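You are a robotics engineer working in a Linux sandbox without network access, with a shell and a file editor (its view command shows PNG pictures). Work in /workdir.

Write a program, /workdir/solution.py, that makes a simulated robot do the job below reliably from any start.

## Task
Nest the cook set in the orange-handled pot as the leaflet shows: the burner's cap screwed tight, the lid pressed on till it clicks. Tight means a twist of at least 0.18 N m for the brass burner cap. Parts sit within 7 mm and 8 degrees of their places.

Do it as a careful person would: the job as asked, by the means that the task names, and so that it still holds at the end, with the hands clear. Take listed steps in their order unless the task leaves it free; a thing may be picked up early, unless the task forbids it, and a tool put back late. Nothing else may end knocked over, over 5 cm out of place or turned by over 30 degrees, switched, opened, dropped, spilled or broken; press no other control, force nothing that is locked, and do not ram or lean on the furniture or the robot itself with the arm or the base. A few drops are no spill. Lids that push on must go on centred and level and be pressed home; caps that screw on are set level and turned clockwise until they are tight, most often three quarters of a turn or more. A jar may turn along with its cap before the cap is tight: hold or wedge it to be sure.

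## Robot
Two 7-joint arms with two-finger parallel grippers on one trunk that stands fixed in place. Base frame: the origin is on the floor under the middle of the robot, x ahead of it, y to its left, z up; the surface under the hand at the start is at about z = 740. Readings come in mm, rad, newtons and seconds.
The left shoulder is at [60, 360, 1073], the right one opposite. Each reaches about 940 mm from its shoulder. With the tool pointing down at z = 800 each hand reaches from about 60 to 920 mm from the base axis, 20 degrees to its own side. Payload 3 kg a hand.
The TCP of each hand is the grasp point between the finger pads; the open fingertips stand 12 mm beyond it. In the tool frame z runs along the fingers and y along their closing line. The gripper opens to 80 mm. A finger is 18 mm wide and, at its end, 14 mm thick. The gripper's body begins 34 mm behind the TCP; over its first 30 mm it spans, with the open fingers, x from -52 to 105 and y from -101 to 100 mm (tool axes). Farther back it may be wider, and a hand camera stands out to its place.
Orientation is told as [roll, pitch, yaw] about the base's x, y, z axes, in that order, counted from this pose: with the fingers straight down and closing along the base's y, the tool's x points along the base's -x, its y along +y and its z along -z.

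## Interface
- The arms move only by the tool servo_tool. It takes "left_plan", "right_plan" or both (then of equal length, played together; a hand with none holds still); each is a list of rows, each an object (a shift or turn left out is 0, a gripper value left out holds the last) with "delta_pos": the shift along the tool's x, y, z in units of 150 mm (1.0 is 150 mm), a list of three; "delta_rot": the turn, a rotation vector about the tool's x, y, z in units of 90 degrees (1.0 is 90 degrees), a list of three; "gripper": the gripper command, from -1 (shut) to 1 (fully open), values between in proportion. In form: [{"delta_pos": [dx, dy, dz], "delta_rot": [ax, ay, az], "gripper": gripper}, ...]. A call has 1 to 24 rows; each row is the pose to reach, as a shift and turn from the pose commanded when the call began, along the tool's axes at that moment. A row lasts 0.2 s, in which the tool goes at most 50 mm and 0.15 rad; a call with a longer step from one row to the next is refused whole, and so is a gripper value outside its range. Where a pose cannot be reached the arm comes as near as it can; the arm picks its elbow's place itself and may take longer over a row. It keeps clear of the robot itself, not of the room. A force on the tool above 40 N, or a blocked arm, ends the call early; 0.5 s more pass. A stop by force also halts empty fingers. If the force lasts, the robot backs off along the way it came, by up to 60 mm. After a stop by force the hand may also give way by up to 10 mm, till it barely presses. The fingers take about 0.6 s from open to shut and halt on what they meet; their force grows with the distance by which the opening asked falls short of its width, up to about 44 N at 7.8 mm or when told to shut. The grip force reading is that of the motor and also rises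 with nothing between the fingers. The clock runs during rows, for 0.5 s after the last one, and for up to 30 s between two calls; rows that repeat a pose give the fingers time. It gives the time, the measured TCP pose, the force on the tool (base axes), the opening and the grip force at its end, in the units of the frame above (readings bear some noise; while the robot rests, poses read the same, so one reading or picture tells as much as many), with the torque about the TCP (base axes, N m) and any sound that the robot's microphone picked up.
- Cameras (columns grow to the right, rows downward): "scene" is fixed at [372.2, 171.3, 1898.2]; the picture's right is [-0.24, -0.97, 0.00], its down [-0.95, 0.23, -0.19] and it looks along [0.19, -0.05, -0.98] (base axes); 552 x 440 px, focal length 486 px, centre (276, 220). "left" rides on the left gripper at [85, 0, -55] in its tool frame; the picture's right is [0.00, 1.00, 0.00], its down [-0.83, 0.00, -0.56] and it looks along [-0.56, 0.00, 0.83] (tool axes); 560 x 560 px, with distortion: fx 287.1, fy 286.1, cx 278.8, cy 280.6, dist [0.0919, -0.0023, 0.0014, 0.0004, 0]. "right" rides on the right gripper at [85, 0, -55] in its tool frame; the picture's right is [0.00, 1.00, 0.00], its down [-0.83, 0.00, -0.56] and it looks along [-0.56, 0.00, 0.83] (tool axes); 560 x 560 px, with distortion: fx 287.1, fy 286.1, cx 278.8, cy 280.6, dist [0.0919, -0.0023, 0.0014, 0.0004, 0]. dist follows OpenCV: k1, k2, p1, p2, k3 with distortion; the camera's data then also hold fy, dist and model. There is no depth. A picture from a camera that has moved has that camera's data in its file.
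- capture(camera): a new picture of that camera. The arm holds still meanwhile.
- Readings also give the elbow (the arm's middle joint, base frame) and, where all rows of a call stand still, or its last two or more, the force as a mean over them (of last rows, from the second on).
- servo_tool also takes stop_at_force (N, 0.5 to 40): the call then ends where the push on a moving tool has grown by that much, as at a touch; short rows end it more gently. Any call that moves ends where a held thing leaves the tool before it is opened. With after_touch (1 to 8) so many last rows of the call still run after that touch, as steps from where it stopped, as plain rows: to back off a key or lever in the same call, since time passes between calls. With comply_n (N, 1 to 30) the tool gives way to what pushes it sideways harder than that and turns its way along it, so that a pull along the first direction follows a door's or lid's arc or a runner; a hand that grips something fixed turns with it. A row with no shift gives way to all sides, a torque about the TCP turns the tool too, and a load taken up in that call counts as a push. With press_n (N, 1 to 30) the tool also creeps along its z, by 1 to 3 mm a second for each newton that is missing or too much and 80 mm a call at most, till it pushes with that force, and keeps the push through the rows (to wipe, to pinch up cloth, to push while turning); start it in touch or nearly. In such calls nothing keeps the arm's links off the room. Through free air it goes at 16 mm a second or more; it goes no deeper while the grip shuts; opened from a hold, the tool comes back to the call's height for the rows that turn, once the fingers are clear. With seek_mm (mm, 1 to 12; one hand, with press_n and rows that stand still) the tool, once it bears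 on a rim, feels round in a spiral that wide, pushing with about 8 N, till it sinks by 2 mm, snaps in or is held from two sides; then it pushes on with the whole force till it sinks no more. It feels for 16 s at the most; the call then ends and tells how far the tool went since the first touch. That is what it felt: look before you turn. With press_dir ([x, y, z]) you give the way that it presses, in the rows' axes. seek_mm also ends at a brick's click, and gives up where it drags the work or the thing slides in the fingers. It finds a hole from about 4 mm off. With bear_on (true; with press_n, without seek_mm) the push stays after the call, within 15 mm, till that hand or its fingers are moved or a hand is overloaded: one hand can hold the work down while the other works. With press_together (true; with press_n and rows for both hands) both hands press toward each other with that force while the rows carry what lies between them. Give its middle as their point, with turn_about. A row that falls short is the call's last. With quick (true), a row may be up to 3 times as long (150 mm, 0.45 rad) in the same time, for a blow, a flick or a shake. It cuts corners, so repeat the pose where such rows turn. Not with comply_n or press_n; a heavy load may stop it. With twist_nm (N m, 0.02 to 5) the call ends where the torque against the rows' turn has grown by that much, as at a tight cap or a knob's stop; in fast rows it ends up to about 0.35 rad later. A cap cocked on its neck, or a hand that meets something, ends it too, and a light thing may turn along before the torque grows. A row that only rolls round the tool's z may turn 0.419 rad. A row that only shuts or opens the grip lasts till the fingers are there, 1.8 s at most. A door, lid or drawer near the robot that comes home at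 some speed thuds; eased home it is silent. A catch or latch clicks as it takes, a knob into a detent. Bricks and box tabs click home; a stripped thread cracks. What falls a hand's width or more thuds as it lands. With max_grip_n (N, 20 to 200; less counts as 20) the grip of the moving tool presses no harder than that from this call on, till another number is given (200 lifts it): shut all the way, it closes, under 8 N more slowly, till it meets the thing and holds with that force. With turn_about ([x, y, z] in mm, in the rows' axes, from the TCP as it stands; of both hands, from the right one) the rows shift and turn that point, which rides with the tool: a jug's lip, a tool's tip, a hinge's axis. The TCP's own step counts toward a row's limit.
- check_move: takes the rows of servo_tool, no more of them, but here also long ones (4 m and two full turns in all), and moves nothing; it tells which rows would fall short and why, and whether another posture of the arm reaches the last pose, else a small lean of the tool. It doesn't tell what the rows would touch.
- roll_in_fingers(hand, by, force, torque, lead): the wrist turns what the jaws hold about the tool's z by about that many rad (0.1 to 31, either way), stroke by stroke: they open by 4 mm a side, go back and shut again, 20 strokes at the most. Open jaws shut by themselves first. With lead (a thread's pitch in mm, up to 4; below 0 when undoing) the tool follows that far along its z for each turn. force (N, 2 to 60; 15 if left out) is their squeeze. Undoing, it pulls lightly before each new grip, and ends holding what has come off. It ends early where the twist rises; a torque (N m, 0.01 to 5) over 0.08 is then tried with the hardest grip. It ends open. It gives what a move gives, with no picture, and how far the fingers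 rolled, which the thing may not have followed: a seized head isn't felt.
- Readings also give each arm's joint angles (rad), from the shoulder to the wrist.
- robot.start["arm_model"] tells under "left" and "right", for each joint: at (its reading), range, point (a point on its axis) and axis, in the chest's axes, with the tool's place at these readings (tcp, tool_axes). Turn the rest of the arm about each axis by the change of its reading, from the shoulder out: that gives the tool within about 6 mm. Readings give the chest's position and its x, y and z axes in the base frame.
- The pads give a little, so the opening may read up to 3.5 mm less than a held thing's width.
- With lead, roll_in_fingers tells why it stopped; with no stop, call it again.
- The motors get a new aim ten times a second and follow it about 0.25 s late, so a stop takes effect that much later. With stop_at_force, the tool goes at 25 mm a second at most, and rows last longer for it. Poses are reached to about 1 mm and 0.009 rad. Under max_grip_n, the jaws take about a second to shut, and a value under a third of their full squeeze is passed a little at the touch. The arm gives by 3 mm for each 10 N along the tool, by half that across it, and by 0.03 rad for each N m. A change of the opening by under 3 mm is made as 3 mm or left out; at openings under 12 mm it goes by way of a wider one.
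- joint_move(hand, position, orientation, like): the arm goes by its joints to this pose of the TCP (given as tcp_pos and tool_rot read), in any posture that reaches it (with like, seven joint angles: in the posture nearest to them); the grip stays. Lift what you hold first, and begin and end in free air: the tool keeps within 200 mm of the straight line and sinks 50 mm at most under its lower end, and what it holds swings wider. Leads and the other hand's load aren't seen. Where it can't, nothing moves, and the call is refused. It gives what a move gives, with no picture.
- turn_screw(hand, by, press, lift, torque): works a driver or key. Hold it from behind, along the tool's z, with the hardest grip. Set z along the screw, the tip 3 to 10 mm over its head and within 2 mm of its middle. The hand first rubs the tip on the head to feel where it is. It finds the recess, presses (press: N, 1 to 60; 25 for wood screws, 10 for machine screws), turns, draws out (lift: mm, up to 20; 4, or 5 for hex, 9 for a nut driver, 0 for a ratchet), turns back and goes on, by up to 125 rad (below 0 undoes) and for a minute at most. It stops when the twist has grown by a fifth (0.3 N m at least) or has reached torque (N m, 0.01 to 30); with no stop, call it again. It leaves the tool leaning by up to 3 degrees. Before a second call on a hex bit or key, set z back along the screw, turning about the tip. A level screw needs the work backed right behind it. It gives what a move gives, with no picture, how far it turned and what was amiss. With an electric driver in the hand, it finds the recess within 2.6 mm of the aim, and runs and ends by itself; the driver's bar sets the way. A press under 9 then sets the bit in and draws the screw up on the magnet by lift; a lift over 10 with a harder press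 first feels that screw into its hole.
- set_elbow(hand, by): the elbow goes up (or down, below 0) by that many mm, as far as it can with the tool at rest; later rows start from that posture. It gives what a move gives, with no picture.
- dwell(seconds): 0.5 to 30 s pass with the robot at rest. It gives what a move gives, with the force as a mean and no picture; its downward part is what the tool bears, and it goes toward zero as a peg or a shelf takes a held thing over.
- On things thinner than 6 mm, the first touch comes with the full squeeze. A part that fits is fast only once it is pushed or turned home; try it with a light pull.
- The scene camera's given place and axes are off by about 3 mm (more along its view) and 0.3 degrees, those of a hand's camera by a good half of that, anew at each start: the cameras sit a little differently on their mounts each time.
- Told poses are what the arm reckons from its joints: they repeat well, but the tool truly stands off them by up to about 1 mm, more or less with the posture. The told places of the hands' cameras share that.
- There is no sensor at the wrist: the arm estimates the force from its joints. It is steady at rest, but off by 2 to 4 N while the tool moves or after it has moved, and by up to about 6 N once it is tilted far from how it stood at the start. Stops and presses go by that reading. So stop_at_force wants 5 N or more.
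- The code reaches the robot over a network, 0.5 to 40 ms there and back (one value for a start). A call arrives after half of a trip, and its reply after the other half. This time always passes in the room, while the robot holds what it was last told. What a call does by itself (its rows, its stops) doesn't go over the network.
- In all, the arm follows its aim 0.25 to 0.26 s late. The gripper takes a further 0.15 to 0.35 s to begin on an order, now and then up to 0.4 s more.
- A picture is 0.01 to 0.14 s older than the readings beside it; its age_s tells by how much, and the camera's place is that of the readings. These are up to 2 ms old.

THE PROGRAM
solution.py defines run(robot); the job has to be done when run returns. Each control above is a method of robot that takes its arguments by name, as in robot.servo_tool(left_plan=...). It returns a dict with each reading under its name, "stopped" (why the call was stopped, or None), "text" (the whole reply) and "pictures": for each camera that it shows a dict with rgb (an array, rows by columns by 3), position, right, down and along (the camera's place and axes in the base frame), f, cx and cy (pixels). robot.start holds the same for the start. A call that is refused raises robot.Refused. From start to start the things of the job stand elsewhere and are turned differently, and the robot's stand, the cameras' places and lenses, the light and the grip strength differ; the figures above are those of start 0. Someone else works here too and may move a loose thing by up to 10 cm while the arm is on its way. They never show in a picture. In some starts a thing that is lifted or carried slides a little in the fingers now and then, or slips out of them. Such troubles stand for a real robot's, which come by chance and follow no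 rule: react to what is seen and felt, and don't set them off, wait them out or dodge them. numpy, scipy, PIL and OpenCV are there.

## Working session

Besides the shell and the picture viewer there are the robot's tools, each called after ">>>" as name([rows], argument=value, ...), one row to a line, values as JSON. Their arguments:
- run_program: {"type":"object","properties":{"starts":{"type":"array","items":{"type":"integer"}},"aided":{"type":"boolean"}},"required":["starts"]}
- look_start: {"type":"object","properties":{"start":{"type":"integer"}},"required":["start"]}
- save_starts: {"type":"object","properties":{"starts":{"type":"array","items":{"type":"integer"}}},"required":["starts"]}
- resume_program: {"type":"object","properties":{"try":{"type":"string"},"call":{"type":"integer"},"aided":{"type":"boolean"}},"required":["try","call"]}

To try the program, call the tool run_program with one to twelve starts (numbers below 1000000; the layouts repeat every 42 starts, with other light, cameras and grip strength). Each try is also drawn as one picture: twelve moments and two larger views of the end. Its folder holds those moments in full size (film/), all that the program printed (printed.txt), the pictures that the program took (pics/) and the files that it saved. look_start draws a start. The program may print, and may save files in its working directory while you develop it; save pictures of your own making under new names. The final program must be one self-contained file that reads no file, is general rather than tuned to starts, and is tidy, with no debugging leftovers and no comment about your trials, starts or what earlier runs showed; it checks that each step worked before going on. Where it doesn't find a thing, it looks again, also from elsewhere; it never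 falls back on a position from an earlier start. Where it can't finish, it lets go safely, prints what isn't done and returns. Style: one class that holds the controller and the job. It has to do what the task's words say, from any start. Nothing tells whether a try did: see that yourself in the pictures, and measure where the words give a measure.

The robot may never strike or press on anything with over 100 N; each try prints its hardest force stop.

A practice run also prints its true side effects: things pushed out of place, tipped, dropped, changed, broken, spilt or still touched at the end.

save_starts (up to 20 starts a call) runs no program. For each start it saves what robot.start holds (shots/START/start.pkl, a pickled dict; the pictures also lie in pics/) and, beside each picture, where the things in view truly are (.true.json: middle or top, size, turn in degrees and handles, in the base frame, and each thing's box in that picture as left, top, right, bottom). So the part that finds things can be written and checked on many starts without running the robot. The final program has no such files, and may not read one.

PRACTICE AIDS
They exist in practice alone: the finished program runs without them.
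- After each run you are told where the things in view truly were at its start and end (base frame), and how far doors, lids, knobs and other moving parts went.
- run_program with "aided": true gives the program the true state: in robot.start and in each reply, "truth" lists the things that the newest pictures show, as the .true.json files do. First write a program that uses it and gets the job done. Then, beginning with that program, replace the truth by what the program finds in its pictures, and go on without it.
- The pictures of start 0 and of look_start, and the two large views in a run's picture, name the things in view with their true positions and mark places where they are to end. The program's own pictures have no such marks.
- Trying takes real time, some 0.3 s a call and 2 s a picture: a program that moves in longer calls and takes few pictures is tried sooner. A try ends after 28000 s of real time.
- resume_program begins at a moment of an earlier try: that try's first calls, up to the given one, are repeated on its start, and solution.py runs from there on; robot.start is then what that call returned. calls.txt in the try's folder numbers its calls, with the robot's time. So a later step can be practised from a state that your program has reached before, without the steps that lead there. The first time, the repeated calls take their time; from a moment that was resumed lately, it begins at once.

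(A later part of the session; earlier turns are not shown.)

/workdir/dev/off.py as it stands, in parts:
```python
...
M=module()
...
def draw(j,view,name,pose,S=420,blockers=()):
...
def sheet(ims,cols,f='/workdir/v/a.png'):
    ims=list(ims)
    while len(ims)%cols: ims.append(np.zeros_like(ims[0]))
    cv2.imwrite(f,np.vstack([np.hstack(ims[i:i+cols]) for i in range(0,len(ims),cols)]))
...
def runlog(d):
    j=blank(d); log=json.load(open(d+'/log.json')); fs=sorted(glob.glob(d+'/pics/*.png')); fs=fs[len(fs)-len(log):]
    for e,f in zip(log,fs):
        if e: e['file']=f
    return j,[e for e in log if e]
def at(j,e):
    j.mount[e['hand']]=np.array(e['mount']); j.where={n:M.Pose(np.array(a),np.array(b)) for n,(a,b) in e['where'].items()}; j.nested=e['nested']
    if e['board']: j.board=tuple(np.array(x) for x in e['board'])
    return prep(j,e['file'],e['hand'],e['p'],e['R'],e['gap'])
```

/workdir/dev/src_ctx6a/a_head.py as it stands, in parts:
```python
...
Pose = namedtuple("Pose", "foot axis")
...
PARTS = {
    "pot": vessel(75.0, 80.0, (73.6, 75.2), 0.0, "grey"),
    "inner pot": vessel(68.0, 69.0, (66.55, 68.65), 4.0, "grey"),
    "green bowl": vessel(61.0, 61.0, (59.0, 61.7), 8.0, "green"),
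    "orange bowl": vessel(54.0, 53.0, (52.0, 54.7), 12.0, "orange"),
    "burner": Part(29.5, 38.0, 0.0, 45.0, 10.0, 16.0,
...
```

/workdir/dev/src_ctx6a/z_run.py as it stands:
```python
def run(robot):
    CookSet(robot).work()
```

>>> run_program(starts=[54,55,56,61,63,62,43,47], aided=true)

```text
start 54: the program ran to its end; ended at 774 s after 400 calls; force stops 0; side effects: none; picture: runs/035_start54/film.png
truly, at the start (base frame, mm): orange-handled pot middle [621.0, 22.0, 795.0], turned 82.0 degrees; bright inner pot middle [650.0, 210.0, 790.0], turned -110.0 degrees; green camp bowl middle [647.0, -195.0, 786.0], turned 100.0 degrees; orange camp bowl middle [838.0, 322.0, 782.0], turned 13.0 degrees; brass spirit burner middle [750.0, -65.0, 774.0], turned -175.0 degrees; black simmer ring middle [824.0, 81.0, 761.0], turned 129.0 degrees; red windshield middle [641.0, 430.0, 777.0], turned 6.0 degrees; brass burner cap middle [878.0, -191.0, 761.0], turned -80.0 degrees; cook set lid middle [820.0, -413.0, 769.0], turned -173.0 degrees; cook set board middle [766.0, 19.0, 747.0], turned -92.0 degrees
truly, at the end (base frame, mm): orange-handled pot middle [666.0, 36.0, 795.0], turned 67.0 degrees; bright inner pot middle [663.0, 37.0, 793.0], turned -117.0 degrees; green camp bowl middle [663.0, 37.0, 793.0], turned 115.0 degrees; orange camp bowl middle [664.0, 38.0, 793.0], turned -7.0 degrees; brass spirit burner middle [663.0, 38.0, 790.0], turned 160.0 degrees; black simmer ring middle [824.0, 81.0, 761.0], turned 129.0 degrees; red windshield middle [641.0, 430.0, 777.0], turned 6.0 degrees; brass burner cap middle [734.0, -48.0, 761.0], turned -133.0 degrees; cook set lid middle [820.0, -413.0, 769.0], turned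 -173.0 degrees
Trouble: DROP cap 0.43 rel pot [ 72.2 -85.4 761. ] tilt 0 call 212
Trouble: SLIP cap ['aim', 'put_in', 'nest'] call 212
Trouble: the cap slipped out of the fingers
Trouble: the cap is not where it was
Trouble: the cap could not be gripped
Trouble: the cap is not where it was
Trouble: the right hand fell short of its aim (None)
Giving up: the right hand fell short of its aim (None)
Not done: tighten the cap, press the lid home, nest the cap, nest the ring, nest the windshield, nest the lid
TRUE inn(0,-0) gre(0,-0) ora(1,1) bur(0,1)
END calls 400 pics 118 clock 774 cpu 141 q3 1.0

start 55: the program ran to its end; ended at 1136 s after 539 calls; force stops 0; side effects: none; picture: runs/035_start55/film.png
truly, at the start (base frame, mm): orange-handled pot middle [635.0, -10.0, 795.0], turned -90.0 degrees; bright inner pot middle [576.0, 177.0, 790.0], turned -116.0 degrees; green camp bowl middle [608.0, -195.0, 786.0], turned -90.0 degrees; orange camp bowl middle [812.0, 372.0, 782.0], turned 154.0 degrees; brass spirit burner middle [792.0, -60.0, 774.0], turned 151.0 degrees; black simmer ring middle [763.0, 165.0, 761.0], turned 137.0 degrees; red windshield middle [523.0, 423.0, 773.0], turned -125.0 degrees; brass burner cap middle [729.0, -219.0, 761.0], turned -180.0 degrees; cook set lid middle [723.0, -395.0, 769.0], turned 65.0 degrees; cook set board middle [668.0, -10.0, 747.0], turned -90.0 degrees
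truly, at the end (base frame, mm): orange-handled pot middle [636.0, -9.0, 795.0], turned -90.0 degrees; bright inner pot middle [638.0, -10.0, 793.0], turned -130.0 degrees; green camp bowl middle [639.0, -10.0, 793.0], turned -85.0 degrees; orange camp bowl middle [638.0, -9.0, 793.0], turned 116.0 degrees; red windshield middle [639.0, -10.0, 795.0], turned -154.0 degrees; cook set lid middle [639.0, -10.0, 843.0], turned 83.0 degrees; green hiking shorts middle [529.0, -692.0, 773.0], its own corners (two of the hem, then the upper outer ends) [[482.0, -682.0, 741.0], [487.0, -799.0, 741.0], [596.0, -814.0, 745.0], [622.0, -665.0, 743.0]], the middle of its top edge [551.0, -769.0, 741.0], 19% lying open
Trouble: DROP inner pot 0.55 rel pot [ 32.5  37.  870. ] tilt 0 call 53
Trouble: SLIP inner pot ['aim', 'put_in', 'nest'] call 53
Trouble: the inner pot slipped out of the fingers
Trouble: DROP green bowl 0.60 rel pot [ 51.5  -7.  866. ] tilt 0 call 96
Trouble: SLIP green bowl ['aim', 'put_in', 'nest'] call 96
Trouble: the green bowl slipped out of the fingers
Trouble: DROP orange bowl 0.94 rel pot [ 55.5 -28.  862. ] tilt 0 call 138
Trouble: SLIP orange bowl ['aim', 'put_in', 'nest'] call 138
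Trouble: the orange bowl slipped out of the fingers
Trouble: DROP burner 0.89 rel pot [ -0.5 -28.  790. ] tilt 180 call 215
Trouble: SLIP burner ['aim', 'put_in', 'nest'] call 215
Trouble: the burner slipped out of the fingers
Trouble: DROP cap 0.64 rel pot [ 31.5  -6.  823. ] tilt 19 call 291
Trouble: SLIP cap ['aim', 'put_in', 'nest'] call 291
Trouble: the cap slipped out of the fingers
[390 820s] CAPTURN 874.0
[402 842s] CAPTURN 889.0
Trouble: DROP ring 0.82 rel pot [ 15.5 -34.  827. ] tilt 16 call 414
Trouble: SLIP ring ['aim', 'put_in', 'nest'] call 414
Trouble: the ring slipped out of the fingers
Trouble: DROP windshield 0.68 rel pot [ 17.5  22.  851. ] tilt 15 call 459
Trouble: SLIP windshield ['aim', 'put_in', 'nest'] call 459
Trouble: the windshield slipped out of the fingers
Trouble: DROP lid 0.83 rel pot [ 28.5  16.  849. ] tilt 0 call 505
Trouble: SLIP lid ['aim', 'put_in', 'nest'] call 505
Trouble: the lid slipped out of the fingers
The set is nested, the cap tight and the lid home.
TRUE inn(-2,-1) gre(-0,-1) ora(-2,0) bur(-2,-1) cap(-2,-1) rin(-2,-2) win(-0,-1) lid(-0,-1)
END calls 539 pics 114 clock 1136 cpu 164 q3 1.3

start 56: the program ran to its end; ended at 971 s after 483 calls; force stops 2, the hardest at 52 N; side effects: none; picture: runs/035_start56/film.png
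truly, at the start (base frame, mm): orange-handled pot middle [564.0, -23.0, 795.0], turned -77.0 degrees; bright inner pot middle [613.0, 180.0, 790.0], turned -90.0 degrees; green camp bowl middle [638.0, -190.0, 786.0], turned 2.0 degrees; orange camp bowl middle [807.0, 324.0, 782.0], turned 106.0 degrees; brass spirit burner middle [774.0, -83.0, 774.0], turned -83.0 degrees; black simmer ring middle [740.0, 194.0, 761.0], turned 126.0 degrees; red windshield middle [632.0, 429.0, 779.0], turned -167.0 degrees; brass burner cap middle [750.0, -176.0, 761.0], turned 98.0 degrees; cook set lid middle [580.0, -376.0, 769.0], turned -43.0 degrees; cook set board middle [668.0, -10.0, 747.0], turned -90.0 degrees
truly, at the end (base frame, mm): orange-handled pot middle [563.0, -28.0, 795.0], turned -75.0 degrees; bright inner pot middle [566.0, -27.0, 793.0], turned -104.0 degrees; green camp bowl middle [565.0, -27.0, 793.0], turned 16.0 degrees; orange camp bowl middle [566.0, -27.0, 793.0], turned 68.0 degrees; brass spirit burner middle [566.0, -29.0, 790.0], turned 176.0 degrees; black simmer ring middle [678.0, 63.0, 761.0], turned 133.0 degrees; red windshield middle [632.0, 429.0, 779.0], turned -167.0 degrees; brass burner cap middle [566.0, -29.0, 807.0], turned 175.0 degrees; cook set lid middle [580.0, -376.0, 769.0], turned -43.0 degrees; green hiking shorts middle [529.0, -693.0, 773.0], its own corners (two of the hem, then the upper outer ends) [[481.0, -683.0, 741.0], [487.0, -800.0, 741.0], [596.0, -814.0, 745.0], [622.0, -665.0, 743.0]], the middle of its top edge [550.0, -769.0, 741.0], 19% lying open
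[225 432s] CAPTURN 876.0
[245 464s] CAPTURN 891.0
Trouble: DROP ring 0.46 rel pot [111.6  84.3 761. ] tilt 180 call 258
Trouble: SLIP ring ['aim', 'put_in', 'nest'] call 258
Trouble: the ring slipped out of the fingers
Trouble: the ring could not be gripped
Trouble: the ring is not where it was
Trouble: the right hand fell short of its aim (stopped in row 3 (right hand): the force on the tool passed its limit at 52 N (the readings are from after the stop); the commanded pose is now the measured one)
Trouble: the left hand fell short of its aim (stopped in row 2 (left hand): the force on the tool passed its limit at 40 N (the readings are from after the stop); the commanded pose is now the measured one)
Giving up: the left hand fell short of its aim (stopped in row 2 (left hand): the force on the tool passed its limit at 40 N (the readings are from after the stop); the commanded pose is now the measured one)
Not done: press the lid home, nest the ring, nest the windshield, nest the lid
TRUE inn(-0,0) gre(-1,0) ora(-0,0) bur(-0,-2) cap(-0,-2)
END calls 483 pics 125 clock 971 cpu 142 q3 1.1

start 61: the program ran to its end; ended at 1083 s after 544 calls; force stops 0; side effects: none; picture: runs/035_start61/film.png
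truly, at the start (base frame, mm): orange-handled pot middle [596.0, 34.0, 795.0], turned 53.0 degrees; bright inner pot middle [594.0, 276.0, 790.0], turned -97.0 degrees; green camp bowl middle [566.0, -164.0, 786.0], turned 100.0 degrees; orange camp bowl middle [778.0, 484.0, 782.0], turned -69.0 degrees; brass spirit burner middle [779.0, -20.0, 774.0], turned -134.0 degrees; black simmer ring middle [795.0, 259.0, 761.0], turned 99.0 degrees; red windshield middle [578.0, 457.0, 779.0], turned 47.0 degrees; brass burner cap middle [724.0, -165.0, 761.0], turned 59.0 degrees; cook set lid middle [694.0, -345.0, 769.0], turned -59.0 degrees; cook set board middle [701.0, 46.0, 747.0], turned -88.0 degrees
truly, at the end (base frame, mm): orange-handled pot middle [596.0, 33.0, 795.0], turned 52.0 degrees; bright inner pot middle [592.0, 37.0, 793.0], turned -115.0 degrees; green camp bowl middle [592.0, 36.0, 793.0], turned 107.0 degrees; orange camp bowl middle [593.0, 36.0, 793.0], turned -111.0 degrees; brass spirit burner middle [594.0, 36.0, 790.0], turned 88.0 degrees; black simmer ring middle [595.0, 36.0, 809.0], turned 160.0 degrees; red windshield middle [594.0, 35.0, 795.0], turned -75.0 degrees; brass burner cap middle [594.0, 36.0, 807.0], turned 27.0 degrees; cook set lid middle [593.0, 35.0, 843.0], turned -50.0 degrees; green hiking shorts middle [579.0, -642.0, 773.0], its own corners (two of the hem, then the upper outer ends) [[532.0, -632.0, 741.0], [537.0, -749.0, 741.0], [646.0, -764.0, 745.0], [672.0, -615.0, 743.0]], the middle of its top edge [601.0, -719.0, 741.0], 19% lying open
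Trouble: DROP burner 0.44 rel pot [ 11.8  -5.1 790. ] tilt 0 call 140
Trouble: SLIP burner ['aim', 'put_in', 'nest'] call 140
Trouble: the burner slipped out of the fingers
Trouble: DROP cap 0.42 rel pot [117.8 -93.1 761. ] tilt 180 call 203
Trouble: SLIP cap ['aim', 'put_in', 'nest'] call 203
Trouble: the cap slipped out of the fingers
[327 654s] CAPTURN 877.0
[341 679s] CAPTURN 889.0
Trouble: DROP ring 0.57 rel pot [116.8  56.8 761. ] tilt 180 call 353
Trouble: SLIP ring ['aim', 'put_in', 'nest'] call 353
Trouble: the ring slipped out of the fingers
Trouble: DROP windshield 0.56 rel pot [ 72.8 208.8 779. ] tilt 180 call 430
Trouble: SLIP windshield ['aim', 'put_in', 'nest'] call 430
Trouble: the windshield slipped out of the fingers
Trouble: DROP lid 0.50 rel pot [  53.8 -117.2  808. ] tilt 38 call 491
Trouble: SLIP lid ['aim', 'put_in', 'nest'] call 491
Trouble: the lid slipped out of the fingers
The set is nested, the cap tight and the lid home.
TRUE inn(-1,2) gre(-1,1) ora(-0,1) bur(1,1) cap(1,1) rin(2,1) win(1,-0 t180) lid(-0,-0)
END calls 544 pics 129 clock 1083 cpu 142 q3 1.7

start 63: the program ran to its end; ended at 991 s after 496 calls; force stops 0; side effects: none; picture: runs/035_start63/film.png
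truly, at the start (base frame, mm): orange-handled pot middle [538.0, -26.0, 795.0], turned -97.0 degrees; bright inner pot middle [554.0, 175.0, 790.0], turned -154.0 degrees; green camp bowl middle [610.0, -194.0, 786.0], turned -90.0 degrees; orange camp bowl middle [768.0, 341.0, 782.0], turned -21.0 degrees; brass spirit burner middle [780.0, -96.0, 774.0], turned 164.0 degrees; black simmer ring middle [709.0, 46.0, 761.0], turned 180.0 degrees; red windshield middle [575.0, 450.0, 775.0], turned -33.0 degrees; brass burner cap middle [765.0, -223.0, 761.0], turned -90.0 degrees; cook set lid middle [696.0, -412.0, 769.0], turned -24.0 degrees; cook set board middle [669.0, -8.0, 747.0], turned -90.0 degrees
truly, at the end (base frame, mm): orange-handled pot middle [539.0, -31.0, 795.0], turned -98.0 degrees; bright inner pot middle [540.0, -30.0, 793.0], turned -168.0 degrees; green camp bowl middle [540.0, -31.0, 793.0], turned -77.0 degrees; orange camp bowl middle [543.0, -31.0, 793.0], turned -60.0 degrees; brass spirit burner middle [542.0, -32.0, 790.0], turned 144.0 degrees; black simmer ring middle [543.0, -31.0, 809.0], turned -167.0 degrees; red windshield middle [541.0, -29.0, 795.0], turned -87.0 degrees; brass burner cap middle [542.0, -32.0, 807.0], turned 32.0 degrees; cook set lid middle [542.0, -31.0, 843.0], turned 3.0 degrees; green hiking shorts middle [529.0, -692.0, 773.0], its own corners (two of the hem, then the upper outer ends) [[482.0, -682.0, 741.0], [487.0, -799.0, 741.0], [596.0, -814.0, 745.0], [622.0, -665.0, 743.0]], the middle of its top edge [551.0, -769.0, 741.0], 19% lying open
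Trouble: DROP cap 0.62 rel pot [ 40.5 -11.6 827. ] tilt 40 call 144
Trouble: SLIP cap ['aim', 'put_in', 'nest'] call 144
Trouble: the cap slipped out of the fingers
Trouble: SLIP cap ['untangle', 'untangle', 'travel', 'put_in', 'nest'] call 168
Trouble: the cap slipped out of the fingers
[293 595s] CAPTURN 859.0
[314 632s] CAPTURN 888.0
Trouble: DROP ring 0.70 rel pot [ -3.5 -33.5 827. ] tilt 15 call 326
Trouble: SLIP ring ['aim', 'put_in', 'nest'] call 326
Trouble: the ring slipped out of the fingers
Trouble: DROP windshield 0.90 rel pot [ 49.5 -26.5 859. ] tilt 0 call 384
Trouble: SLIP windshield ['aim', 'put_in', 'nest'] call 384
Trouble: the windshield slipped out of the fingers
Trouble: SLIP lid ['move', 'rise', 'pick', 'nest'] call 424
Trouble: the lid slipped out of the fingers
Trouble: DROP lid 0.89 rel pot [ 26.5  33.5 848. ] tilt 8 call 464
Trouble: SLIP lid ['aim', 'put_in', 'nest'] call 464
Trouble: the lid slipped out of the fingers
The set is nested, the cap tight and the lid home.
TRUE inn(-2,1) gre(-2,0) ora(1,0) bur(-0,-1) cap(-0,-1) rin(1,0) win(-1,2) lid(-0,0)
END calls 496 pics 119 clock 990 cpu 142 q3 1.4

start 62: the program ran to its end; ended at 1791 s after 639 calls; force stops 0; side effects: cook burner on the floor; picture: runs/035_start62/film.png
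truly, at the start (base frame, mm): orange-handled pot middle [631.0, -117.0, 795.0], turned -83.0 degrees; bright inner pot middle [627.0, 55.0, 790.0], turned -89.0 degrees; green camp bowl middle [624.0, -296.0, 786.0], turned -157.0 degrees; orange camp bowl middle [839.0, 219.0, 782.0], turned 29.0 degrees; brass spirit burner middle [812.0, -212.0, 774.0], turned -129.0 degrees; black simmer ring middle [797.0, -86.0, 761.0], turned 13.0 degrees; red windshield middle [668.0, 335.0, 776.0], turned -112.0 degrees; brass burner cap middle [828.0, -305.0, 761.0], turned 100.0 degrees; cook set lid middle [802.0, -516.0, 769.0], turned -136.0 degrees; cook set board middle [715.0, -118.0, 747.0], turned -90.0 degrees
truly, at the end (base frame, mm): orange-handled pot middle [631.0, -117.0, 795.0], turned -83.0 degrees; bright inner pot middle [632.0, -116.0, 793.0], turned -96.0 degrees; green camp bowl middle [630.0, -117.0, 793.0], turned -146.0 degrees; orange camp bowl middle [634.0, -117.0, 793.0], turned 0.0 degrees; brass spirit burner middle [339.0, 974.0, 29.0], turned -22.0 degrees; black simmer ring middle [797.0, -86.0, 761.0], turned 13.0 degrees; red windshield middle [668.0, 335.0, 776.0], turned -112.0 degrees; brass burner cap middle [828.0, -305.0, 761.0], turned 100.0 degrees; cook set lid middle [802.0, -516.0, 769.0], turned -136.0 degrees
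Trouble: DROP inner pot 0.60 rel pot [ 54.5  -1.4 870. ] tilt 0 call 54
Trouble: SLIP inner pot ['aim', 'put_in', 'nest'] call 54
Trouble: the inner pot slipped out of the fingers
Trouble: DROP green bowl 0.56 rel pot [ 55.5  -9.4 866. ] tilt 0 call 98
Trouble: SLIP green bowl ['aim', 'put_in', 'nest'] call 98
Trouble: the green bowl slipped out of the fingers
Trouble: DROP orange bowl 0.69 rel pot [ 73.5  13.6 862. ] tilt 1 call 147
Trouble: SLIP orange bowl ['aim', 'put_in', 'nest'] call 147
Trouble: the orange bowl slipped out of the fingers
Trouble: the orange bowl sits badly in the fingers
Trouble: DROP burner 0.50 rel pot [-30.5  -1.4 790. ] tilt 180 call 235
Trouble: SLIP burner ['aim', 'put_in', 'nest'] call 235
Trouble: the burner slipped out of the fingers
Trouble: SLIP burner ['untangle', 'untangle', 'travel', 'aim', 'aim'] call 278
Trouble: the burner slipped out of the fingers
Trouble: nowhere to be seen: burner
Trouble: nowhere to be seen: burner
Trouble: nowhere to be seen: burner
Giving up: nowhere to be seen: burner
Not done: tighten the cap, press the lid home, nest the burner, nest the cap, nest the ring, nest the windshield, nest the lid
TRUE inn(-2,1) gre(-4,-0) ora(-0,-0)
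END calls 639 pics 232 clock 1791 cpu 667 q3 1.9

start 43: the program ran to its end; ended at 1169 s after 550 calls; force stops 0; side effects: none; picture: runs/035_start43/film.png
truly, at the start (base frame, mm): orange-handled pot middle [622.0, 63.0, 795.0], turned -95.0 degrees; bright inner pot middle [569.0, 250.0, 790.0], turned 165.0 degrees; green camp bowl middle [606.0, -124.0, 786.0], turned 59.0 degrees; orange camp bowl middle [818.0, 385.0, 782.0], turned -114.0 degrees; brass spirit burner middle [813.0, 105.0, 774.0], turned -51.0 degrees; black simmer ring middle [806.0, 215.0, 761.0], turned 147.0 degrees; red windshield middle [555.0, 438.0, 777.0], turned 125.0 degrees; brass burner cap middle [815.0, -165.0, 761.0], turned -89.0 degrees; cook set lid middle [733.0, -381.0, 769.0], turned -53.0 degrees; cook set board middle [718.0, 49.0, 747.0], turned -89.0 degrees
truly, at the end (base frame, mm): orange-handled pot middle [622.0, 62.0, 795.0], turned -95.0 degrees; bright inner pot middle [623.0, 62.0, 793.0], turned 150.0 degrees; green camp bowl middle [625.0, 62.0, 793.0], turned 65.0 degrees; orange camp bowl middle [624.0, 60.0, 793.0], turned -137.0 degrees; brass spirit burner middle [623.0, 61.0, 790.0], turned 138.0 degrees; black simmer ring middle [623.0, 61.0, 809.0], turned 132.0 degrees; red windshield middle [626.0, 62.0, 795.0], turned 24.0 degrees; brass burner cap middle [623.0, 61.0, 807.0], turned 3.0 degrees; cook set lid middle [625.0, 61.0, 843.0], turned -66.0 degrees; green hiking shorts middle [579.0, -642.0, 773.0], its own corners (two of the hem, then the upper outer ends) [[532.0, -632.0, 741.0], [537.0, -749.0, 741.0], [646.0, -764.0, 745.0], [672.0, -615.0, 743.0]], the middle of its top edge [601.0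, -719.0, 741.0], 19% lying open
Trouble: DROP orange bowl 0.47 rel pot [104.5 124.3 788. ] tilt 7 call 93
Trouble: SLIP orange bowl ['aim', 'put_in', 'nest'] call 93
Trouble: the orange bowl slipped out of the fingers
Trouble: DROP burner 0.67 rel pot [  0.5  25.3 790. ] tilt 180 call 197
Trouble: SLIP burner ['aim', 'put_in', 'nest'] call 197
Trouble: the burner slipped out of the fingers
Trouble: DROP cap 0.86 rel pot [ 11.5  23.3 821. ] tilt 16 call 268
Trouble: SLIP cap ['aim', 'put_in', 'nest'] call 268
Trouble: the cap slipped out of the fingers
[354 785s] CAPTURN 877.0
[385 834s] CAPTURN 889.0
Trouble: DROP ring 0.82 rel pot [  7.5 -38.7 828. ] tilt 18 call 398
Trouble: SLIP ring ['aim', 'put_in', 'nest'] call 398
Trouble: the ring slipped out of the fingers
Trouble: DROP windshield 0.94 rel pot [173.5 -84.7 779. ] tilt 180 call 441
Trouble: SLIP windshield ['aim', 'put_in', 'nest'] call 441
Trouble: the windshield slipped out of the fingers
Trouble: DROP lid 0.60 rel pot [  51.5 -102.7  811. ] tilt 41 call 500
Trouble: SLIP lid ['aim', 'put_in', 'nest'] call 500
Trouble: the lid slipped out of the fingers
The set is nested, the cap tight and the lid home.
TRUE inn(-2,0) gre(-0,0) ora(-1,-2) bur(-2,-1) cap(-2,-1) rin(-2,-1) win(1,0 t180) lid(-0,-1)
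END calls 550 pics 135 clock 1169 cpu 219 q3 1.0

start 47: the program ran to its end; ended at 799 s after 415 calls; force stops 0; side effects: none; picture: runs/035_start47/film.png
truly, at the start (base frame, mm): orange-handled pot middle [566.0, -9.0, 795.0], turned -122.0 degrees; bright inner pot middle [613.0, 180.0, 790.0], turned -90.0 degrees; green camp bowl middle [581.0, -211.0, 786.0], turned 89.0 degrees; orange camp bowl middle [735.0, 362.0, 782.0], turned 135.0 degrees; brass spirit burner middle [740.0, 91.0, 774.0], turned -28.0 degrees; black simmer ring middle [755.0, 201.0, 761.0], turned -100.0 degrees; red windshield middle [524.0, 351.0, 779.0], turned 21.0 degrees; brass burner cap middle [782.0, -227.0, 761.0], turned -11.0 degrees; cook set lid middle [674.0, -402.0, 769.0], turned -105.0 degrees; cook set board middle [668.0, -10.0, 747.0], turned -90.0 degrees
truly, at the end (base frame, mm): orange-handled pot middle [565.0, -10.0, 795.0], turned -122.0 degrees; bright inner pot middle [567.0, -12.0, 793.0], turned -109.0 degrees; green camp bowl middle [567.0, -12.0, 793.0], turned 100.0 degrees; orange camp bowl middle [570.0, -12.0, 793.0], turned 96.0 degrees; cook set lid middle [568.0, -12.0, 843.0], turned -100.0 degrees; green hiking shorts middle [529.0, -692.0, 773.0], its own corners (two of the hem, then the upper outer ends) [[482.0, -682.0, 741.0], [487.0, -799.0, 741.0], [596.0, -814.0, 745.0], [622.0, -665.0, 743.0]], the middle of its top edge [551.0, -769.0, 741.0], 19% lying open
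[209 411s] CAPTURN 878.0
[241 462s] CAPTURN 890.0
Trouble: DROP ring 0.77 rel pot [ 21.  -27.1 827. ] tilt 16 call 254
Trouble: SLIP ring ['aim', 'put_in', 'nest'] call 254
Trouble: the ring slipped out of the fingers
Trouble: DROP windshield 0.44 rel pot [  8.  142.9 779. ] tilt 0 call 310
Trouble: SLIP windshield ['aim', 'put_in', 'nest'] call 310
Trouble: the windshield slipped out of the fingers
Trouble: DROP lid 0.72 rel pot [ 32.   -6.1 849. ] tilt 0 call 377
Trouble: SLIP lid ['aim', 'put_in', 'nest'] call 377
Trouble: the lid slipped out of the fingers
The set is nested, the cap tight and the lid home.
TRUE inn(-1,-0) gre(-1,-0) ora(2,-0) bur(2,1) cap(3,2) rin(2,-0) win(3,-1) lid(0,-0)
END calls 415 pics 90 clock 799 cpu 93 q3 1.0
```

```bash
cd /workdir
awk '/DROP burner/{f=1} f' runs/035_start62/trace.txt | cut -c1-200 | head -36; echo; awk '/DROP cap/{f=1} f' runs/035_start63/trace.txt | cut -c1-200 | head -24; grep -c UNTANGLE runs/035_start*/trace.txt
```

```text
Trouble: DROP burner 0.50 rel pot [-30.5  -1.4 790. ] tilt 180 call 235
Trouble: SLIP burner ['aim', 'put_in', 'nest'] call 235
Trouble: the burner slipped out of the fingers
[244 515s]  heap [ 603.8 -118.1  811.7] t177.6 0.51
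[244 515s] FALLEN burner True [ 603.8 -118.1  811.7] t177.6 err [0.5 0.4 2.7] T180
[244 515s] survey {'pot': '[ 634.2 -116.5  755. ] t0.0', 'cap': '[ 829.3 -306.2  755. ] t0.0', 'ring': '[798.8 -85.8 755. ] t0.0', 'windshield': '[667.3 329.7 752.5] t16.6', 'lid': '[ 803.3 -516.   75
[244 515s] DRAG [-30.3  -1.6   0. ]
[248 541s]   touch at [-0.2  0.8  7.1]
[253 550s] GRIP burner right yaw 2.47 side 1 slant 0.00 True 1.9
[257 559s]  locate burner [ 633.5 -116.6  810.3] t178.1 off 1.5 sc 0.90 err [0.1 0.1 1.3] T180
[259 560s]  locate burner [ 633.4 -116.6  810. ] t178.3 off 0.4 sc 0.90 err [-0.1  0.1  1. ] T180
[263 568s] TURNOVER
[267 576s]  load burner was [-0.4 -0.5  6.1] t179.7 now [-1.1  1.2  6.8] t179.6 sc 0.77 gap 57.3 err [-1.4 -0.6  0.6] T88
[273 590s]  handed [('left', [2.271, -0.939, -1.897, 2.215, 1.243, 0.73, -0.995]), ('right', [-0.909, 0.747, 1.126, 2.248, 1.29, 0.955, -2.566])]
[273 590s] UNTANGLE right [-0.9  0.7  1.1  2.2  1.3  1.  -2.6]
[276 597s] UNTANGLE left [ 2.3 -0.9 -1.9  2.2  1.2  0.7 -1. ]
Trouble: SLIP burner ['untangle', 'untangle', 'travel', 'aim', 'aim'] call 278
Trouble: the burner slipped out of the fingers
   [279] stop:  | heard thud, thud 
[287 621s]  heap [626.7 426.5 873.2] t101.6 0.06
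[287 621s] FALLEN burner False [466.9 348.  855. ] t0.0 err [ 127.9 -626.   845. ] T115
[304 654s]  heap [399.  428.9 787.4] t84.4 0.01
[314 706s]  heap [535.  540.4 866.2] t94.7 0.03
[314 706s] FALLEN burner False [466.9 348.  855. ] t0.0 err [ 127.9 -626.   845. ] T115
[323 737s]  heap [363.1 174.4 815.2] t51.0 0.06
[323 737s] FALLEN burner False [466.9 348.  855. ] t0.0 err [ 127.9 -626.   845. ] T115
[340 773s]  heap [452.1 449.6 766.7] t79.3 0.01
[344 809s] UNTANGLE left [ 0.8 -0.6 -1.1  2.6 -0.7  1.  -2.5]
[352 825s]  heap [613.  367.7 863.5] t67.6 0.04
[352 825s] FALLEN burner False [466.9 348.  855. ] t0.0 err [ 127.9 -626.   845. ] T115
[361 858s]  heap [405.  410.7 799.7] t102.4 0.06
[361 858s] FALLEN burner False [466.9 348.  855. ] t0.0 err [ 127.9 -626.   845. ] T115
[378 897s]  heap [303.6 302.5 783.3] t97.1 0.01
[388 950s]  heap [497.6 277.1 759.5] t40.2 0.08
[388 950s] FALLEN burner False [466.9 348.  855. ] t0.0 err [ 127.9 -626.   845. ] T115
[391 970s] UNTANGLE left [ 1.5 -1.4 -1.3  2.5 -1.2  1.6 -2.1]

Trouble: DROP cap 0.62 rel pot [ 40.5 -11.6 827. ] tilt 40 call 144
Trouble: SLIP cap ['aim', 'put_in', 'nest'] call 144
Trouble: the cap slipped out of the fingers
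[153 287s]  heap [586.6 -40.1 823. ] t38.5 0.29
[153 287s] FALLEN cap True [586.6 -40.1 823. ] t38.5 err [ 0.7 -0.8  1.1] T40
[153 287s] survey {'pot': '[542.1 -26.9 755. ] t0.0', 'ring': '[710.2  45.4 755. ] t0.0', 'windshield': '[575.  445.5 748.7] t14.1', 'lid': '[ 695.5 -415.   755. ] t0.0', 'cap': '[586.6 -40.1 823. ] t
[153 287s] GRIP cap right yaw 2.62 side 1 slant 0.00 True 2.8
[153 287s] UNTANGLE right [-0.4  0.6  1.1  1.9 -0.6  1.1 -2.6]
[158 314s]  locate cap [585.3 -39.2 825. ] t39.0 off 2.5 sc 0.84 err [-0.7 -0.1  3. ] T40
[160 315s]  locate cap [585.8 -39.5 823.8] t38.4 off 1.3 sc 0.87 err [-0.1 -0.4  1.9] T40
[166 325s]  load cap was [-0.3  0.4 17.1] t0.2 now [ 0.1  0.4 18.9] t0.8 sc 0.71 gap 52.9 err [ 0.6 -0.8  1.1] T1
[166 325s]  nest pot(0.0,0.0|0.81) bur(-0.8,-0.0|0.89) 
[166 325s] UNTANGLE right [-0.2  0.5  0.9  2.1 -0.6  0.8 -1.5]
Trouble: SLIP cap ['untangle', 'untangle', 'travel', 'put_in', 'nest'] call 168
Trouble: the cap slipped out of the fingers
[168 329s] UNTANGLE right [-0.5 -0.1  0.9  2.2  0.1  1.  -1.5]
[178 347s]  heap [ 571.6 -141.4  760.9] t166.5 0.67
[178 347s] FALLEN cap True [ 571.6 -141.4  760.9] t166.5 err [ 1.6 -2.6 -6.5] T180
[193 384s] UNTANGLE right [-0.8  0.5  1.   1.6 -0.4  1.5  0.2]
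[199 393s] survey {'pot': '[542.4 -27.9 755. ] t0.0', 'ring': '[710.8  44.6 755. ] t0.0', 'windshield': '[576.1 444.3 750.4] t14.2', 'lid': '[ 696.9 -414.3  755. ] t0.0', 'cap': '[ 571.6 -141.4  760.9
[199 393s] GRIP cap right yaw 1.72 side 1 slant -0.60 True 2.0
[201 408s]  locate cap [ 572.  -131.7  756. ] t170.1 off 10.8 sc 0.70 err [  1.7   7.4 -11.4] T180
[203 409s]  locate cap [ 570.  -133.6  759.3] t169.1 off 4.3 sc 0.54 err [-0.4  5.3 -8.1] T180
[205 413s]   touch at [ 0.4 -2.1  3.7]
runs/035_start43/trace.txt:2
runs/035_start47/trace.txt:4
runs/035_start54/trace.txt:4
runs/035_start55/trace.txt:8
runs/035_start56/trace.txt:2
runs/035_start61/trace.txt:7
runs/035_start62/trace.txt:9
runs/035_start63/trace.txt:8
```

```bash
cd /workdir; awk '/DROP cap/{f=1} f' runs/035_start54/trace.txt | cut -c1-170 | head -60; echo; awk '/DROP ring/{f=1} f' runs/035_start56/trace.txt | cut -c1-170 | head -60
```

```text
Trouble: DROP cap 0.43 rel pot [ 72.2 -85.4 761. ] tilt 0 call 212
Trouble: SLIP cap ['aim', 'put_in', 'nest'] call 212
Trouble: the cap slipped out of the fingers
[221 398s]  heap [733.6 -48.  755.9] t1.0 0.52
[221 398s] FALLEN cap True [733.8 -47.9 755. ] t0.0 err [-0.2  0.1  0.5] T0
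[240 441s] survey {'ring': '[824.   80.9 755. ] t0.0', 'windshield': '[645.9 425.4 752.2] t17.6', 'lid': '[ 820.9 -412.7  755. ] t0.0', 'pot': '[662.2  37.3 755. ] t0.0',
[240 441s] GRIP cap right yaw -0.83 side 1 slant 0.00 True 1.3
[240 441s] UNTANGLE right [-0.5 -0.1  0.9  2.   0.1  1.3  0.4]
[244 458s]  locate cap [734.3 -48.1 755. ] t0.0 off 0.6 sc 0.49 err [ 0.3 -0.1  0.5] T0
Trouble: the cap is not where it was
[255 474s]  heap [733.7 -48.4 770.4] t177.5 0.68
[255 474s] FALLEN cap True [733.7 -48.4 770.4] t177.5 err [-0.3 -0.6  3. ] T0
[255 474s] UNTANGLE right [-0.3  0.8  1.   1.5 -0.7  1.2 -2.6]
[275 514s] survey {'ring': '[824.   80.8 755. ] t0.0', 'windshield': '[646.3 426.  751.4] t16.2', 'lid': '[ 820.8 -412.8  755. ] t0.0', 'pot': '[662.2  37.3 755. ] t0.0',
[275 514s] GRIP cap right yaw -1.13 side 1 slant 0.60 True 1.7
[277 530s]  locate cap [735.5 -50.2 776.9] t177.5 off 7.0 sc 0.75 err [ 1.7 -2.4  9.5] T0
[279 532s]  locate cap [733.7 -47.9 780.9] t176.7 off 4.9 sc 0.73 err [-0.  -0.2 13.4] T0
[284 540s] GRIP cap right yaw 2.20 side 1 slant -0.30 True 1.3
[288 550s]  locate cap [739.5 -55.6 780.5] t179.6 off 9.6 sc 0.74 err [ 5.4 -7.6 13. ] T0
[290 552s]  locate cap [742.  -58.8 777.3] t176.1 off 5.2 sc 0.54 err [  7.8 -10.4   9.8] T0
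[295 560s] GRIP cap right yaw -0.24 side 1 slant 0.15 True 1.7
[299 568s]  locate cap [732.9 -49.8 777.6] t174.4 off 12.9 sc 0.70 err [-1.8 -1.9 10.1] T0
[301 570s]  locate cap [732.5 -47.4 777.6] t174.9 off 2.5 sc 0.62 err [-2.   0.9 10.1] T0
[306 578s] GRIP cap right yaw -1.13 side 1 slant 0.30 True 3.2
[309 583s]  locate cap [735.4 -48.3 777.8] t176.3 off 3.1 sc 0.74 err [ 1.  -0.2 10.3] T0
[311 585s]  locate cap [732.7 -46.7 777.4] t177.0 off 3.2 sc 0.65 err [-0.9  1.3  9.9] T0
[316 593s] GRIP cap right yaw 2.05 side 1 slant -0.45 True 3.4
[320 603s]  locate cap [738.5 -58.  778.6] t179.8 off 12.8 sc 0.73 err [  4.6 -10.   11.1] T0
[322 604s]  locate cap [740.7 -62.7 777.2] t177.6 off 5.3 sc 0.50 err [  6.8 -14.4   9.7] T0
Trouble: the cap could not be gripped
[337 634s]  heap [733.6 -48.1 756.2] t1.0 0.67
[337 634s] FALLEN cap True [733.8 -48.1 755. ] t0.0 err [-0.2 -0.1  0.5] T0
[352 669s] UNTANGLE right [-0.8  0.5  1.   1.6 -0.4  1.5  0.2]
[358 678s] survey {'ring': '[824.3  80.8 755. ] t0.0', 'windshield': '[646.2 426.1 751.3] t16.4', 'lid': '[ 820.6 -412.8  755. ] t0.0', 'pot': '[662.8  37.4 755. ] t0.0',
[358 678s] GRIP cap right yaw -0.83 side 1 slant 0.00 True 3.3
[360 690s]  locate cap [734.2 -48.  755. ] t0.0 off 0.4 sc 0.50 err [ 0.2 -0.   0.5] T0
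Trouble: the cap is not where it was
[371 707s]  heap [733.7 -48.5 770.2] t178.5 0.67
[371 707s] FALLEN cap True [733.7 -48.5 770.2] t178.5 err [-0.4 -0.6  2.7] T0
[371 707s] UNTANGLE right [-0.3  0.8  1.   1.5 -0.7  1.2 -2.6]
[391 746s] survey {'ring': '[823.8  80.8 755. ] t0.0', 'windshield': '[646.1 425.3 752.4] t17.8', 'lid': '[ 820.8 -412.7  755. ] t0.0', 'pot': '[662.6  37.3 755. ] t0.0',
[391 746s] GRIP cap right yaw 3.11 side 1 slant 0.15 True 5.2
[394 762s]  locate cap [733.5 -47.8 773.2] t178.9 off 3.1 sc 0.67 err [-0.5  0.1  5.7] T0
Trouble: the right hand fell short of its aim (None)
Giving up: the right hand fell short of its aim (None)
Not done: tighten the cap, press the lid home, nest the cap, nest the ring, nest the windshield, nest the lid
TRUE inn(0,-0) gre(0,-0) ora(1,1) bur(0,1)
END calls 400 pics 118 clock 774 cpu 141 q3 1.0

Trouble: DROP ring 0.46 rel pot [111.6  84.3 761. ] tilt 180 call 258
Trouble: SLIP ring ['aim', 'put_in', 'nest'] call 258
Trouble: the ring slipped out of the fingers
[266 505s] UNTANGLE right [-0.4  0.7  1.1  1.7 -0.7  1.2 -1.1]
[271 518s]  heap [679.   61.1 745.4] t12.3 0.71
[271 518s] FALLEN ring True [679.   61.1 745.4] t12.3 err [-0.1 -1.2 -9.7] T180
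[290 568s] survey {'pot': '[564.8 -21.6 755. ] t0.0', 'windshield': '[631.3 430.4 755. ] t0.0', 'lid': '[ 578.8 -376.2  755. ] t0.0', 'ring': '[679.   61.1 745.4] t12.3'}
[290 568s] GRIP ring left yaw -2.67 side 1 slant -0.30 False 1.8
[294 585s]  locate ring [678.8  62.  743.8] t8.8 off 1.8 sc 0.71 err [ -0.1  -0.7 -11.3] T180
[296 587s]  locate ring [677.6  63.4 744.3] t3.7 off 1.9 sc 0.68 err [ -0.7   0.3 -10.7] T180
[298 590s]   touch at [1.5 0.8 7.4]
[299 592s] GRIP ring left yaw -1.76 side 1 slant -0.30 False 1.8
[302 598s]  locate ring [677.8  64.3 744.9] t4.1 off 1.1 sc 0.68 err [ -0.3   0.8 -10.1] T180
[304 599s]  locate ring [677.8  64.2 744.9] t3.9 off 0.1 sc 0.65 err [ -0.3   0.8 -10.1] T180
[306 603s]   touch at [0.5 1.5 6.6]
[307 605s] GRIP ring left yaw 0.81 side 1 slant 0.60 False 2.1
[311 614s]  locate ring [678.8  64.2 746.1] t4.5 off 1.6 sc 0.79 err [ 0.4  1.2 -8.9] T180
[313 616s]  locate ring [678.2  65.  745.1] t3.3 off 1.5 sc 0.68 err [-0.1  1.9 -9.9] T180
[315 620s]   touch at [3.1 3.1 8. ]
[316 621s] GRIP ring left yaw -1.76 side 1 slant -0.30 False 3.7
[320 630s]  locate ring [677.2  62.1 742.3] t2.7 off 4.2 sc 0.72 err [ -0.8  -1.2 -12.7] T180
[322 632s]  locate ring [677.5  63.7 744.2] t3.8 off 2.5 sc 0.64 err [ -0.6   0.3 -10.8] T180
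[324 636s]   touch at [0.8 1.3 7.5]
[325 638s] GRIP ring left yaw -2.67 side 1 slant -0.30 False 3.8
[328 643s]  locate ring [677.9  63.7 744.4] t3.9 off 0.5 sc 0.65 err [ -0.5   0.5 -10.6] T180
[330 644s]  locate ring [678.5  63.9 745.2] t4.5 off 1.0 sc 0.62 err [ 0.1  0.7 -9.8] T180
[332 648s]   touch at [1.8 0.7 6.6]
Trouble: the ring could not be gripped
[342 666s]  heap [678.9  61.9 745.9] t10.4 0.76
[342 666s] FALLEN ring True [678.9  61.9 745.9] t10.4 err [ 0.2 -0.2 -9.2] T180
[359 704s] survey {'pot': '[561.6 -22.3 737.5] t1.8', 'windshield': '[631.2 430.5 755. ] t0.0', 'lid': '[ 578.6 -376.   755. ] t0.0', 'ring': '[678.9  61.9 745.9] t10.4'}
[359 704s] GRIP ring left yaw -0.10 side 1 slant 0.30 False 2.1
[362 716s]  locate ring [679.1  63.1 745.3] t7.4 off 1.4 sc 0.94 err [ 0.4  0.5 -9.8] T180
[364 717s]  locate ring [679.6  63.7 747.4] t9.4 off 2.3 sc 0.91 err [ 0.6  0.8 -7.6] T180
[366 721s]   touch at [ 1.  -0.   3.6]
[367 723s] GRIP ring left yaw 1.12 side 1 slant 0.45 False 4.0
[370 729s]  locate ring [678.2  65.  745.6] t8.6 off 2.6 sc 0.88 err [-0.6  1.6 -9.5] T180
[372 730s]  locate ring [679.1  65.4 746. ] t13.3 off 1.0 sc 0.83 err [-0.2  1.8 -9.2] T180
[374 734s]   touch at [ 0.3  4.1 13.2]
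[375 736s] GRIP ring left yaw 0.66 side 1 slant 0.00 True 4.5
[378 740s]  locate ring [680.2  65.8 745.8] t12.4 off 1.2 sc 0.65 err [ 1.1  2.1 -9.3] T180
[380 742s]  locate ring [832.7 131.5 750.4] t22.8 off 166.1 sc 0.92 err [157.   68.6  -5. ] T180
[380 742s] GRIP ring left yaw -3.12 side 1 slant 1.20 False 5.6
Trouble: the ring is not where it was
[392 768s]  heap [678.3  61.2 749. ] t15.8 0.72
[392 768s] FALLEN ring True [678.3  61.2 749. ] t15.8 err [ 0.3 -0.2 -6.2] T180
[409 806s] survey {'pot': '[564.6 -21.9 755. ] t0.0', 'windshield': '[631.3 430.4 755. ] t0.0', 'lid': '[ 578.7 -376.1  755. ] t0.0', 'ring': '[678.3  61.2 749. ] t15.8'}
[409 806s] GRIP ring left yaw -0.10 side 1 slant 0.30 False 4.4
[412 820s]  locate ring [678.2  61.9 744.4] t9.4 off 4.7 sc 0.87 err [ -0.   -0.1 -10.7] T180
[414 822s]  locate ring [679.4  63.1 746.7] t9.8 off 2.8 sc 0.90 err [ 0.5  0.6 -8.3] T180
[416 825s]   touch at [1.  0.1 8.2]
[417 827s] GRIP ring right yaw 2.07 side 1 slant 0.00 True 4.7
[422 840s]  locate ring [678.2  61.7 744. ] t7.9 off 3.2 sc 0.75 err [ -0.3  -0.7 -11. ] T180
[424 842s]  locate ring [678.4  61.3 746. ] t7.8 off 2.0 sc 0.72 err [-0.1 -1.1 -9.1] T180
   [426] stop: stopped in row 3 (right hand): the force on the tool passed its limit at 52 N (the readings are from after the stop); the commanded pose is  | heard None 
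Trouble: the right hand fell short of its aim (stopped in row 3 (right hand): the force on the tool passed its limit at 52 N (the readings are from after the stop); the c
[436 868s] UNTANGLE left [ 1.3  0.8 -1.1  1.5  0.8  1.2 -0.4]
[440 877s]  heap [679.2  62.1 745.4] t9.5 0.75
[440 877s] FALLEN ring True [679.2  62.1 745.4] t9.5 err [ 0.4 -0.2 -9.6] T180
[457 916s] survey {'pot': '[564.4 -22.  755. ] t0.0', 'windshield': '[631.2 430.6 755. ] t0.0', 'lid': '[ 578.7 -376.1  755. ] t0.0', 'ring': '[679.2  62.1 745.4] t9.5'}
```

```bash
cd /workdir; cat dev/off.py; sed -n 1,60p dev/t23.py
```

```text
import sys, glob, json, os, types, time
import numpy as np, cv2
sys.path.insert(0,'/workdir/dev')
import cam
np.set_printoptions(precision=2,suppress=True,linewidth=170)
def module(files=None):
    src=open('/workdir/src/a_head.py').read()
    if os.path.exists('/workdir/src/b_class.py'): src+=open('/workdir/src/b_class.py').read()
    else: src+='class CookSet:\n'
    for f in sorted(glob.glob('/workdir/src/[c-y]_*.py')): src+=open(f).read()
    m=types.ModuleType('m'); exec(compile(src,'src','exec'),m.__dict__); return m
M=module()
LONG={'inner':'inner pot','green':'green bowl','orange':'orange bowl','shield':'windshield'}
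NAMES={'orange-handled pot':'pot','bright inner pot':'inner pot','green camp bowl':'green bowl','orange camp bowl':'orange bowl','brass spirit burner':'burner','black simmer ring':'ring','red windshield':'windshield','brass burner cap':'cap','cook set lid':'lid','cook set board':'board'}
def blank(d=None):
    j=M.CookSet.__new__(M.CookSet); j.mount={'left':np.zeros(6),'right':np.zeros(6)}; j.where={}; j.board=None; j.nested=["pot"]
    if d: j.wood={h:j.wood_colour(cam.load(f'{d}/pics/000_{h}.png')) for h in ('left','right')}
    return j
def prep(j,f,hand,p=None,R=None,gap=80):
    c=cam.load(f)
    if R is None:
        A=np.array([[0,1,0],[-0.829,0,-0.559],[-0.559,0,0.829]]); U,_,V=np.linalg.svd(np.array([c['right'],c['down'],c['along']]).T@A); R=U@V; p=np.array(c['position'])-R@[85,0,-55]
    v=j.prepare(c,hand,np.array(p),np.array(R),gap); v['rgb']=c['rgb']; return v
def dataset(d,j):
    log=json.load(open(d+'/log.json')); fs=sorted(glob.glob(d+'/pics/*.png'))[3:]
    assert len(log)==len(fs)
    T={}
    for e,f in zip(log,fs):
        e['tag']=LONG.get(e['tag'],e['tag']); e['truth']={LONG.get(k,k):v for k,v in e['truth'].items()}
        e['file']=f; e['view']=prep(j,f,e['hand'],e['p'],e['R'],e['gap']); T.update(e['truth'])
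    return log,T
def true_centre(name,t):
    c=np.array(t['centre'],float)
    if name=='pot':
        y=np.radians(t['yaw']); c[:2]+=3.5*np.array([-np.sin(y),np.cos(y)])
    return c
def centre(name,pose): return pose.foot+pose.axis*M.PARTS[name].height/2
def tilt(pose): return np.degrees(np.arccos(min(1,pose.axis[2])))
def draw(j,view,name,pose,S=420,blockers=()):
    pts,px,n,w=j.outline(view,name,pose,72,blockers)
    A=px.reshape(-1,2).clip(0,560); m=(A.min(0)+A.max(0))/2; k=S/((A.max(0)-A.min(0)).max()*1.2)
    Mx=np.array([[-k,0,S/2+k*m[0]],[0,-k,S/2+k*m[1]]])
    im=cv2.warpAffine(view['rgb'][:,:,::-1].copy(),Mx,(S,S),flags=cv2.INTER_CUBIC).clip(0,255).astype(np.uint8).copy()
    for i in range(len(px)):
        for (x,y),ww in zip(px[i]@Mx[:,:2].T+Mx[:,2],w[i]):
            if ww>0: cv2.circle(im,(int(x*16),int(y*16)),13,[(255,0,255),(255,255,0),(0,0,255),(255,0,0),(0,255,0),(255,255,255)][i%6],-1,cv2.LINE_AA,4)
    return im
def sheet(ims,cols,f='/workdir/v/a.png'):
    ims=list(ims)
    while len(ims)%cols: ims.append(np.zeros_like(ims[0]))
    cv2.imwrite(f,np.vstack([np.hstack(ims[i:i+cols]) for i in range(0,len(ims),cols)]))
DIRS=sorted(glob.glob('/workdir/runs/017_start*'))
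def runlog(d):
    j=blank(d); log=json.load(open(d+'/log.json')); fs=sorted(glob.glob(d+'/pics/*.png')); fs=fs[len(fs)-len(log):]
    for e,f in zip(log,fs):
        if e: e['file']=f
    return j,[e for e in log if e]
def at(j,e):
    j.mount[e['hand']]=np.array(e['mount']); j.where={n:M.Pose(np.array(a),np.array(b)) for n,(a,b) in e['where'].items()}; j.nested=e['nested']
    if e['board']: j.board=tuple(np.array(x) for x in e['board'])
    return prep(j,e['file'],e['hand'],e['p'],e['R'],e['gap'])
import sys; sys.path.insert(0,'/workdir/dev')
from off import *
def cases(dirs):
    for d in dirs:
        j,log=runlog(d); i=0; L=[]
        while i<len(log):
            G=[]
            while i<len(log) and abs(log[i]['p'][2]-985)<8 and not log[i]['held'] and any(abs(w[0][2]-855)<.01 for w in log[i]['where'].values()): G.append(log[i]); i+=1
            if len(G)>=3: yield d,j,G[:4]
            i+=1
if __name__=='__main__':
    ims=[]
    for d,j,G in cases([x for a in sys.argv[1:] for x in sorted(glob.glob('/workdir/runs/'+a))]):
        views=[at(j,e) for e in G]; e=G[-1]
        n=[k for k,w in e['where'].items() if abs(w[0][2]-855)<.01][0]
        t0=time.process_time()
        j.note('pot',j.refine(views,'pot',[j.where['pot']],span=10.0)[0]) if n!='pot' else 0
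        p,sc=j.search_heap(views,n,j.where[n].foot,(170,170))
        c,t=e['truth'][n]
        print(d[-11:],e['call'],n,'sc %.2f'%sc,'err',(centre(n,p)-c).round(0),'tilt %.0f true %d'%(tilt(p),t),'rel',(np.array(c)-[*j.where['pot'].foot[:2],0]).round(0),'%.0fs'%(time.process_time()-t0),flush=True)
        ims+=[draw(j,v,n,p,260) for v in views[:3]]
    sheet(ims,6)
```

```bash
cd /workdir; cat > dev/t27.py <<'E'
import sys; sys.path.insert(0,'/workdir/dev')
from off import *
ims=[]
def show(run,name,calls,flip):
    j,log=runlog('/workdir/runs/'+run)
    for e in log:
        if e['call'] in calls:
            v=at(j,e); c,t=e['truth'][name]; ax=M.UP*(-1 if flip else 1)
            p=M.Pose(np.array(c)+[0,0,0.5*(name=='cap')]-ax*M.PARTS[name].height/2,ax)
            im=draw(j,v,name,p,330); cv2.putText(im,'%s %d'%(run[-2:],e['call']),(5,15),0,.5,(255,255,255)); ims.append(im)
show('035_start56','ring',[269,294,296,362],1)
show('035_start63','cap',[176,178,201,203],1)
show('035_start54','cap',[219,221,244,246],0)
sheet(ims,4)
E
python3 dev/t27.py
```

```text
(no output)
```

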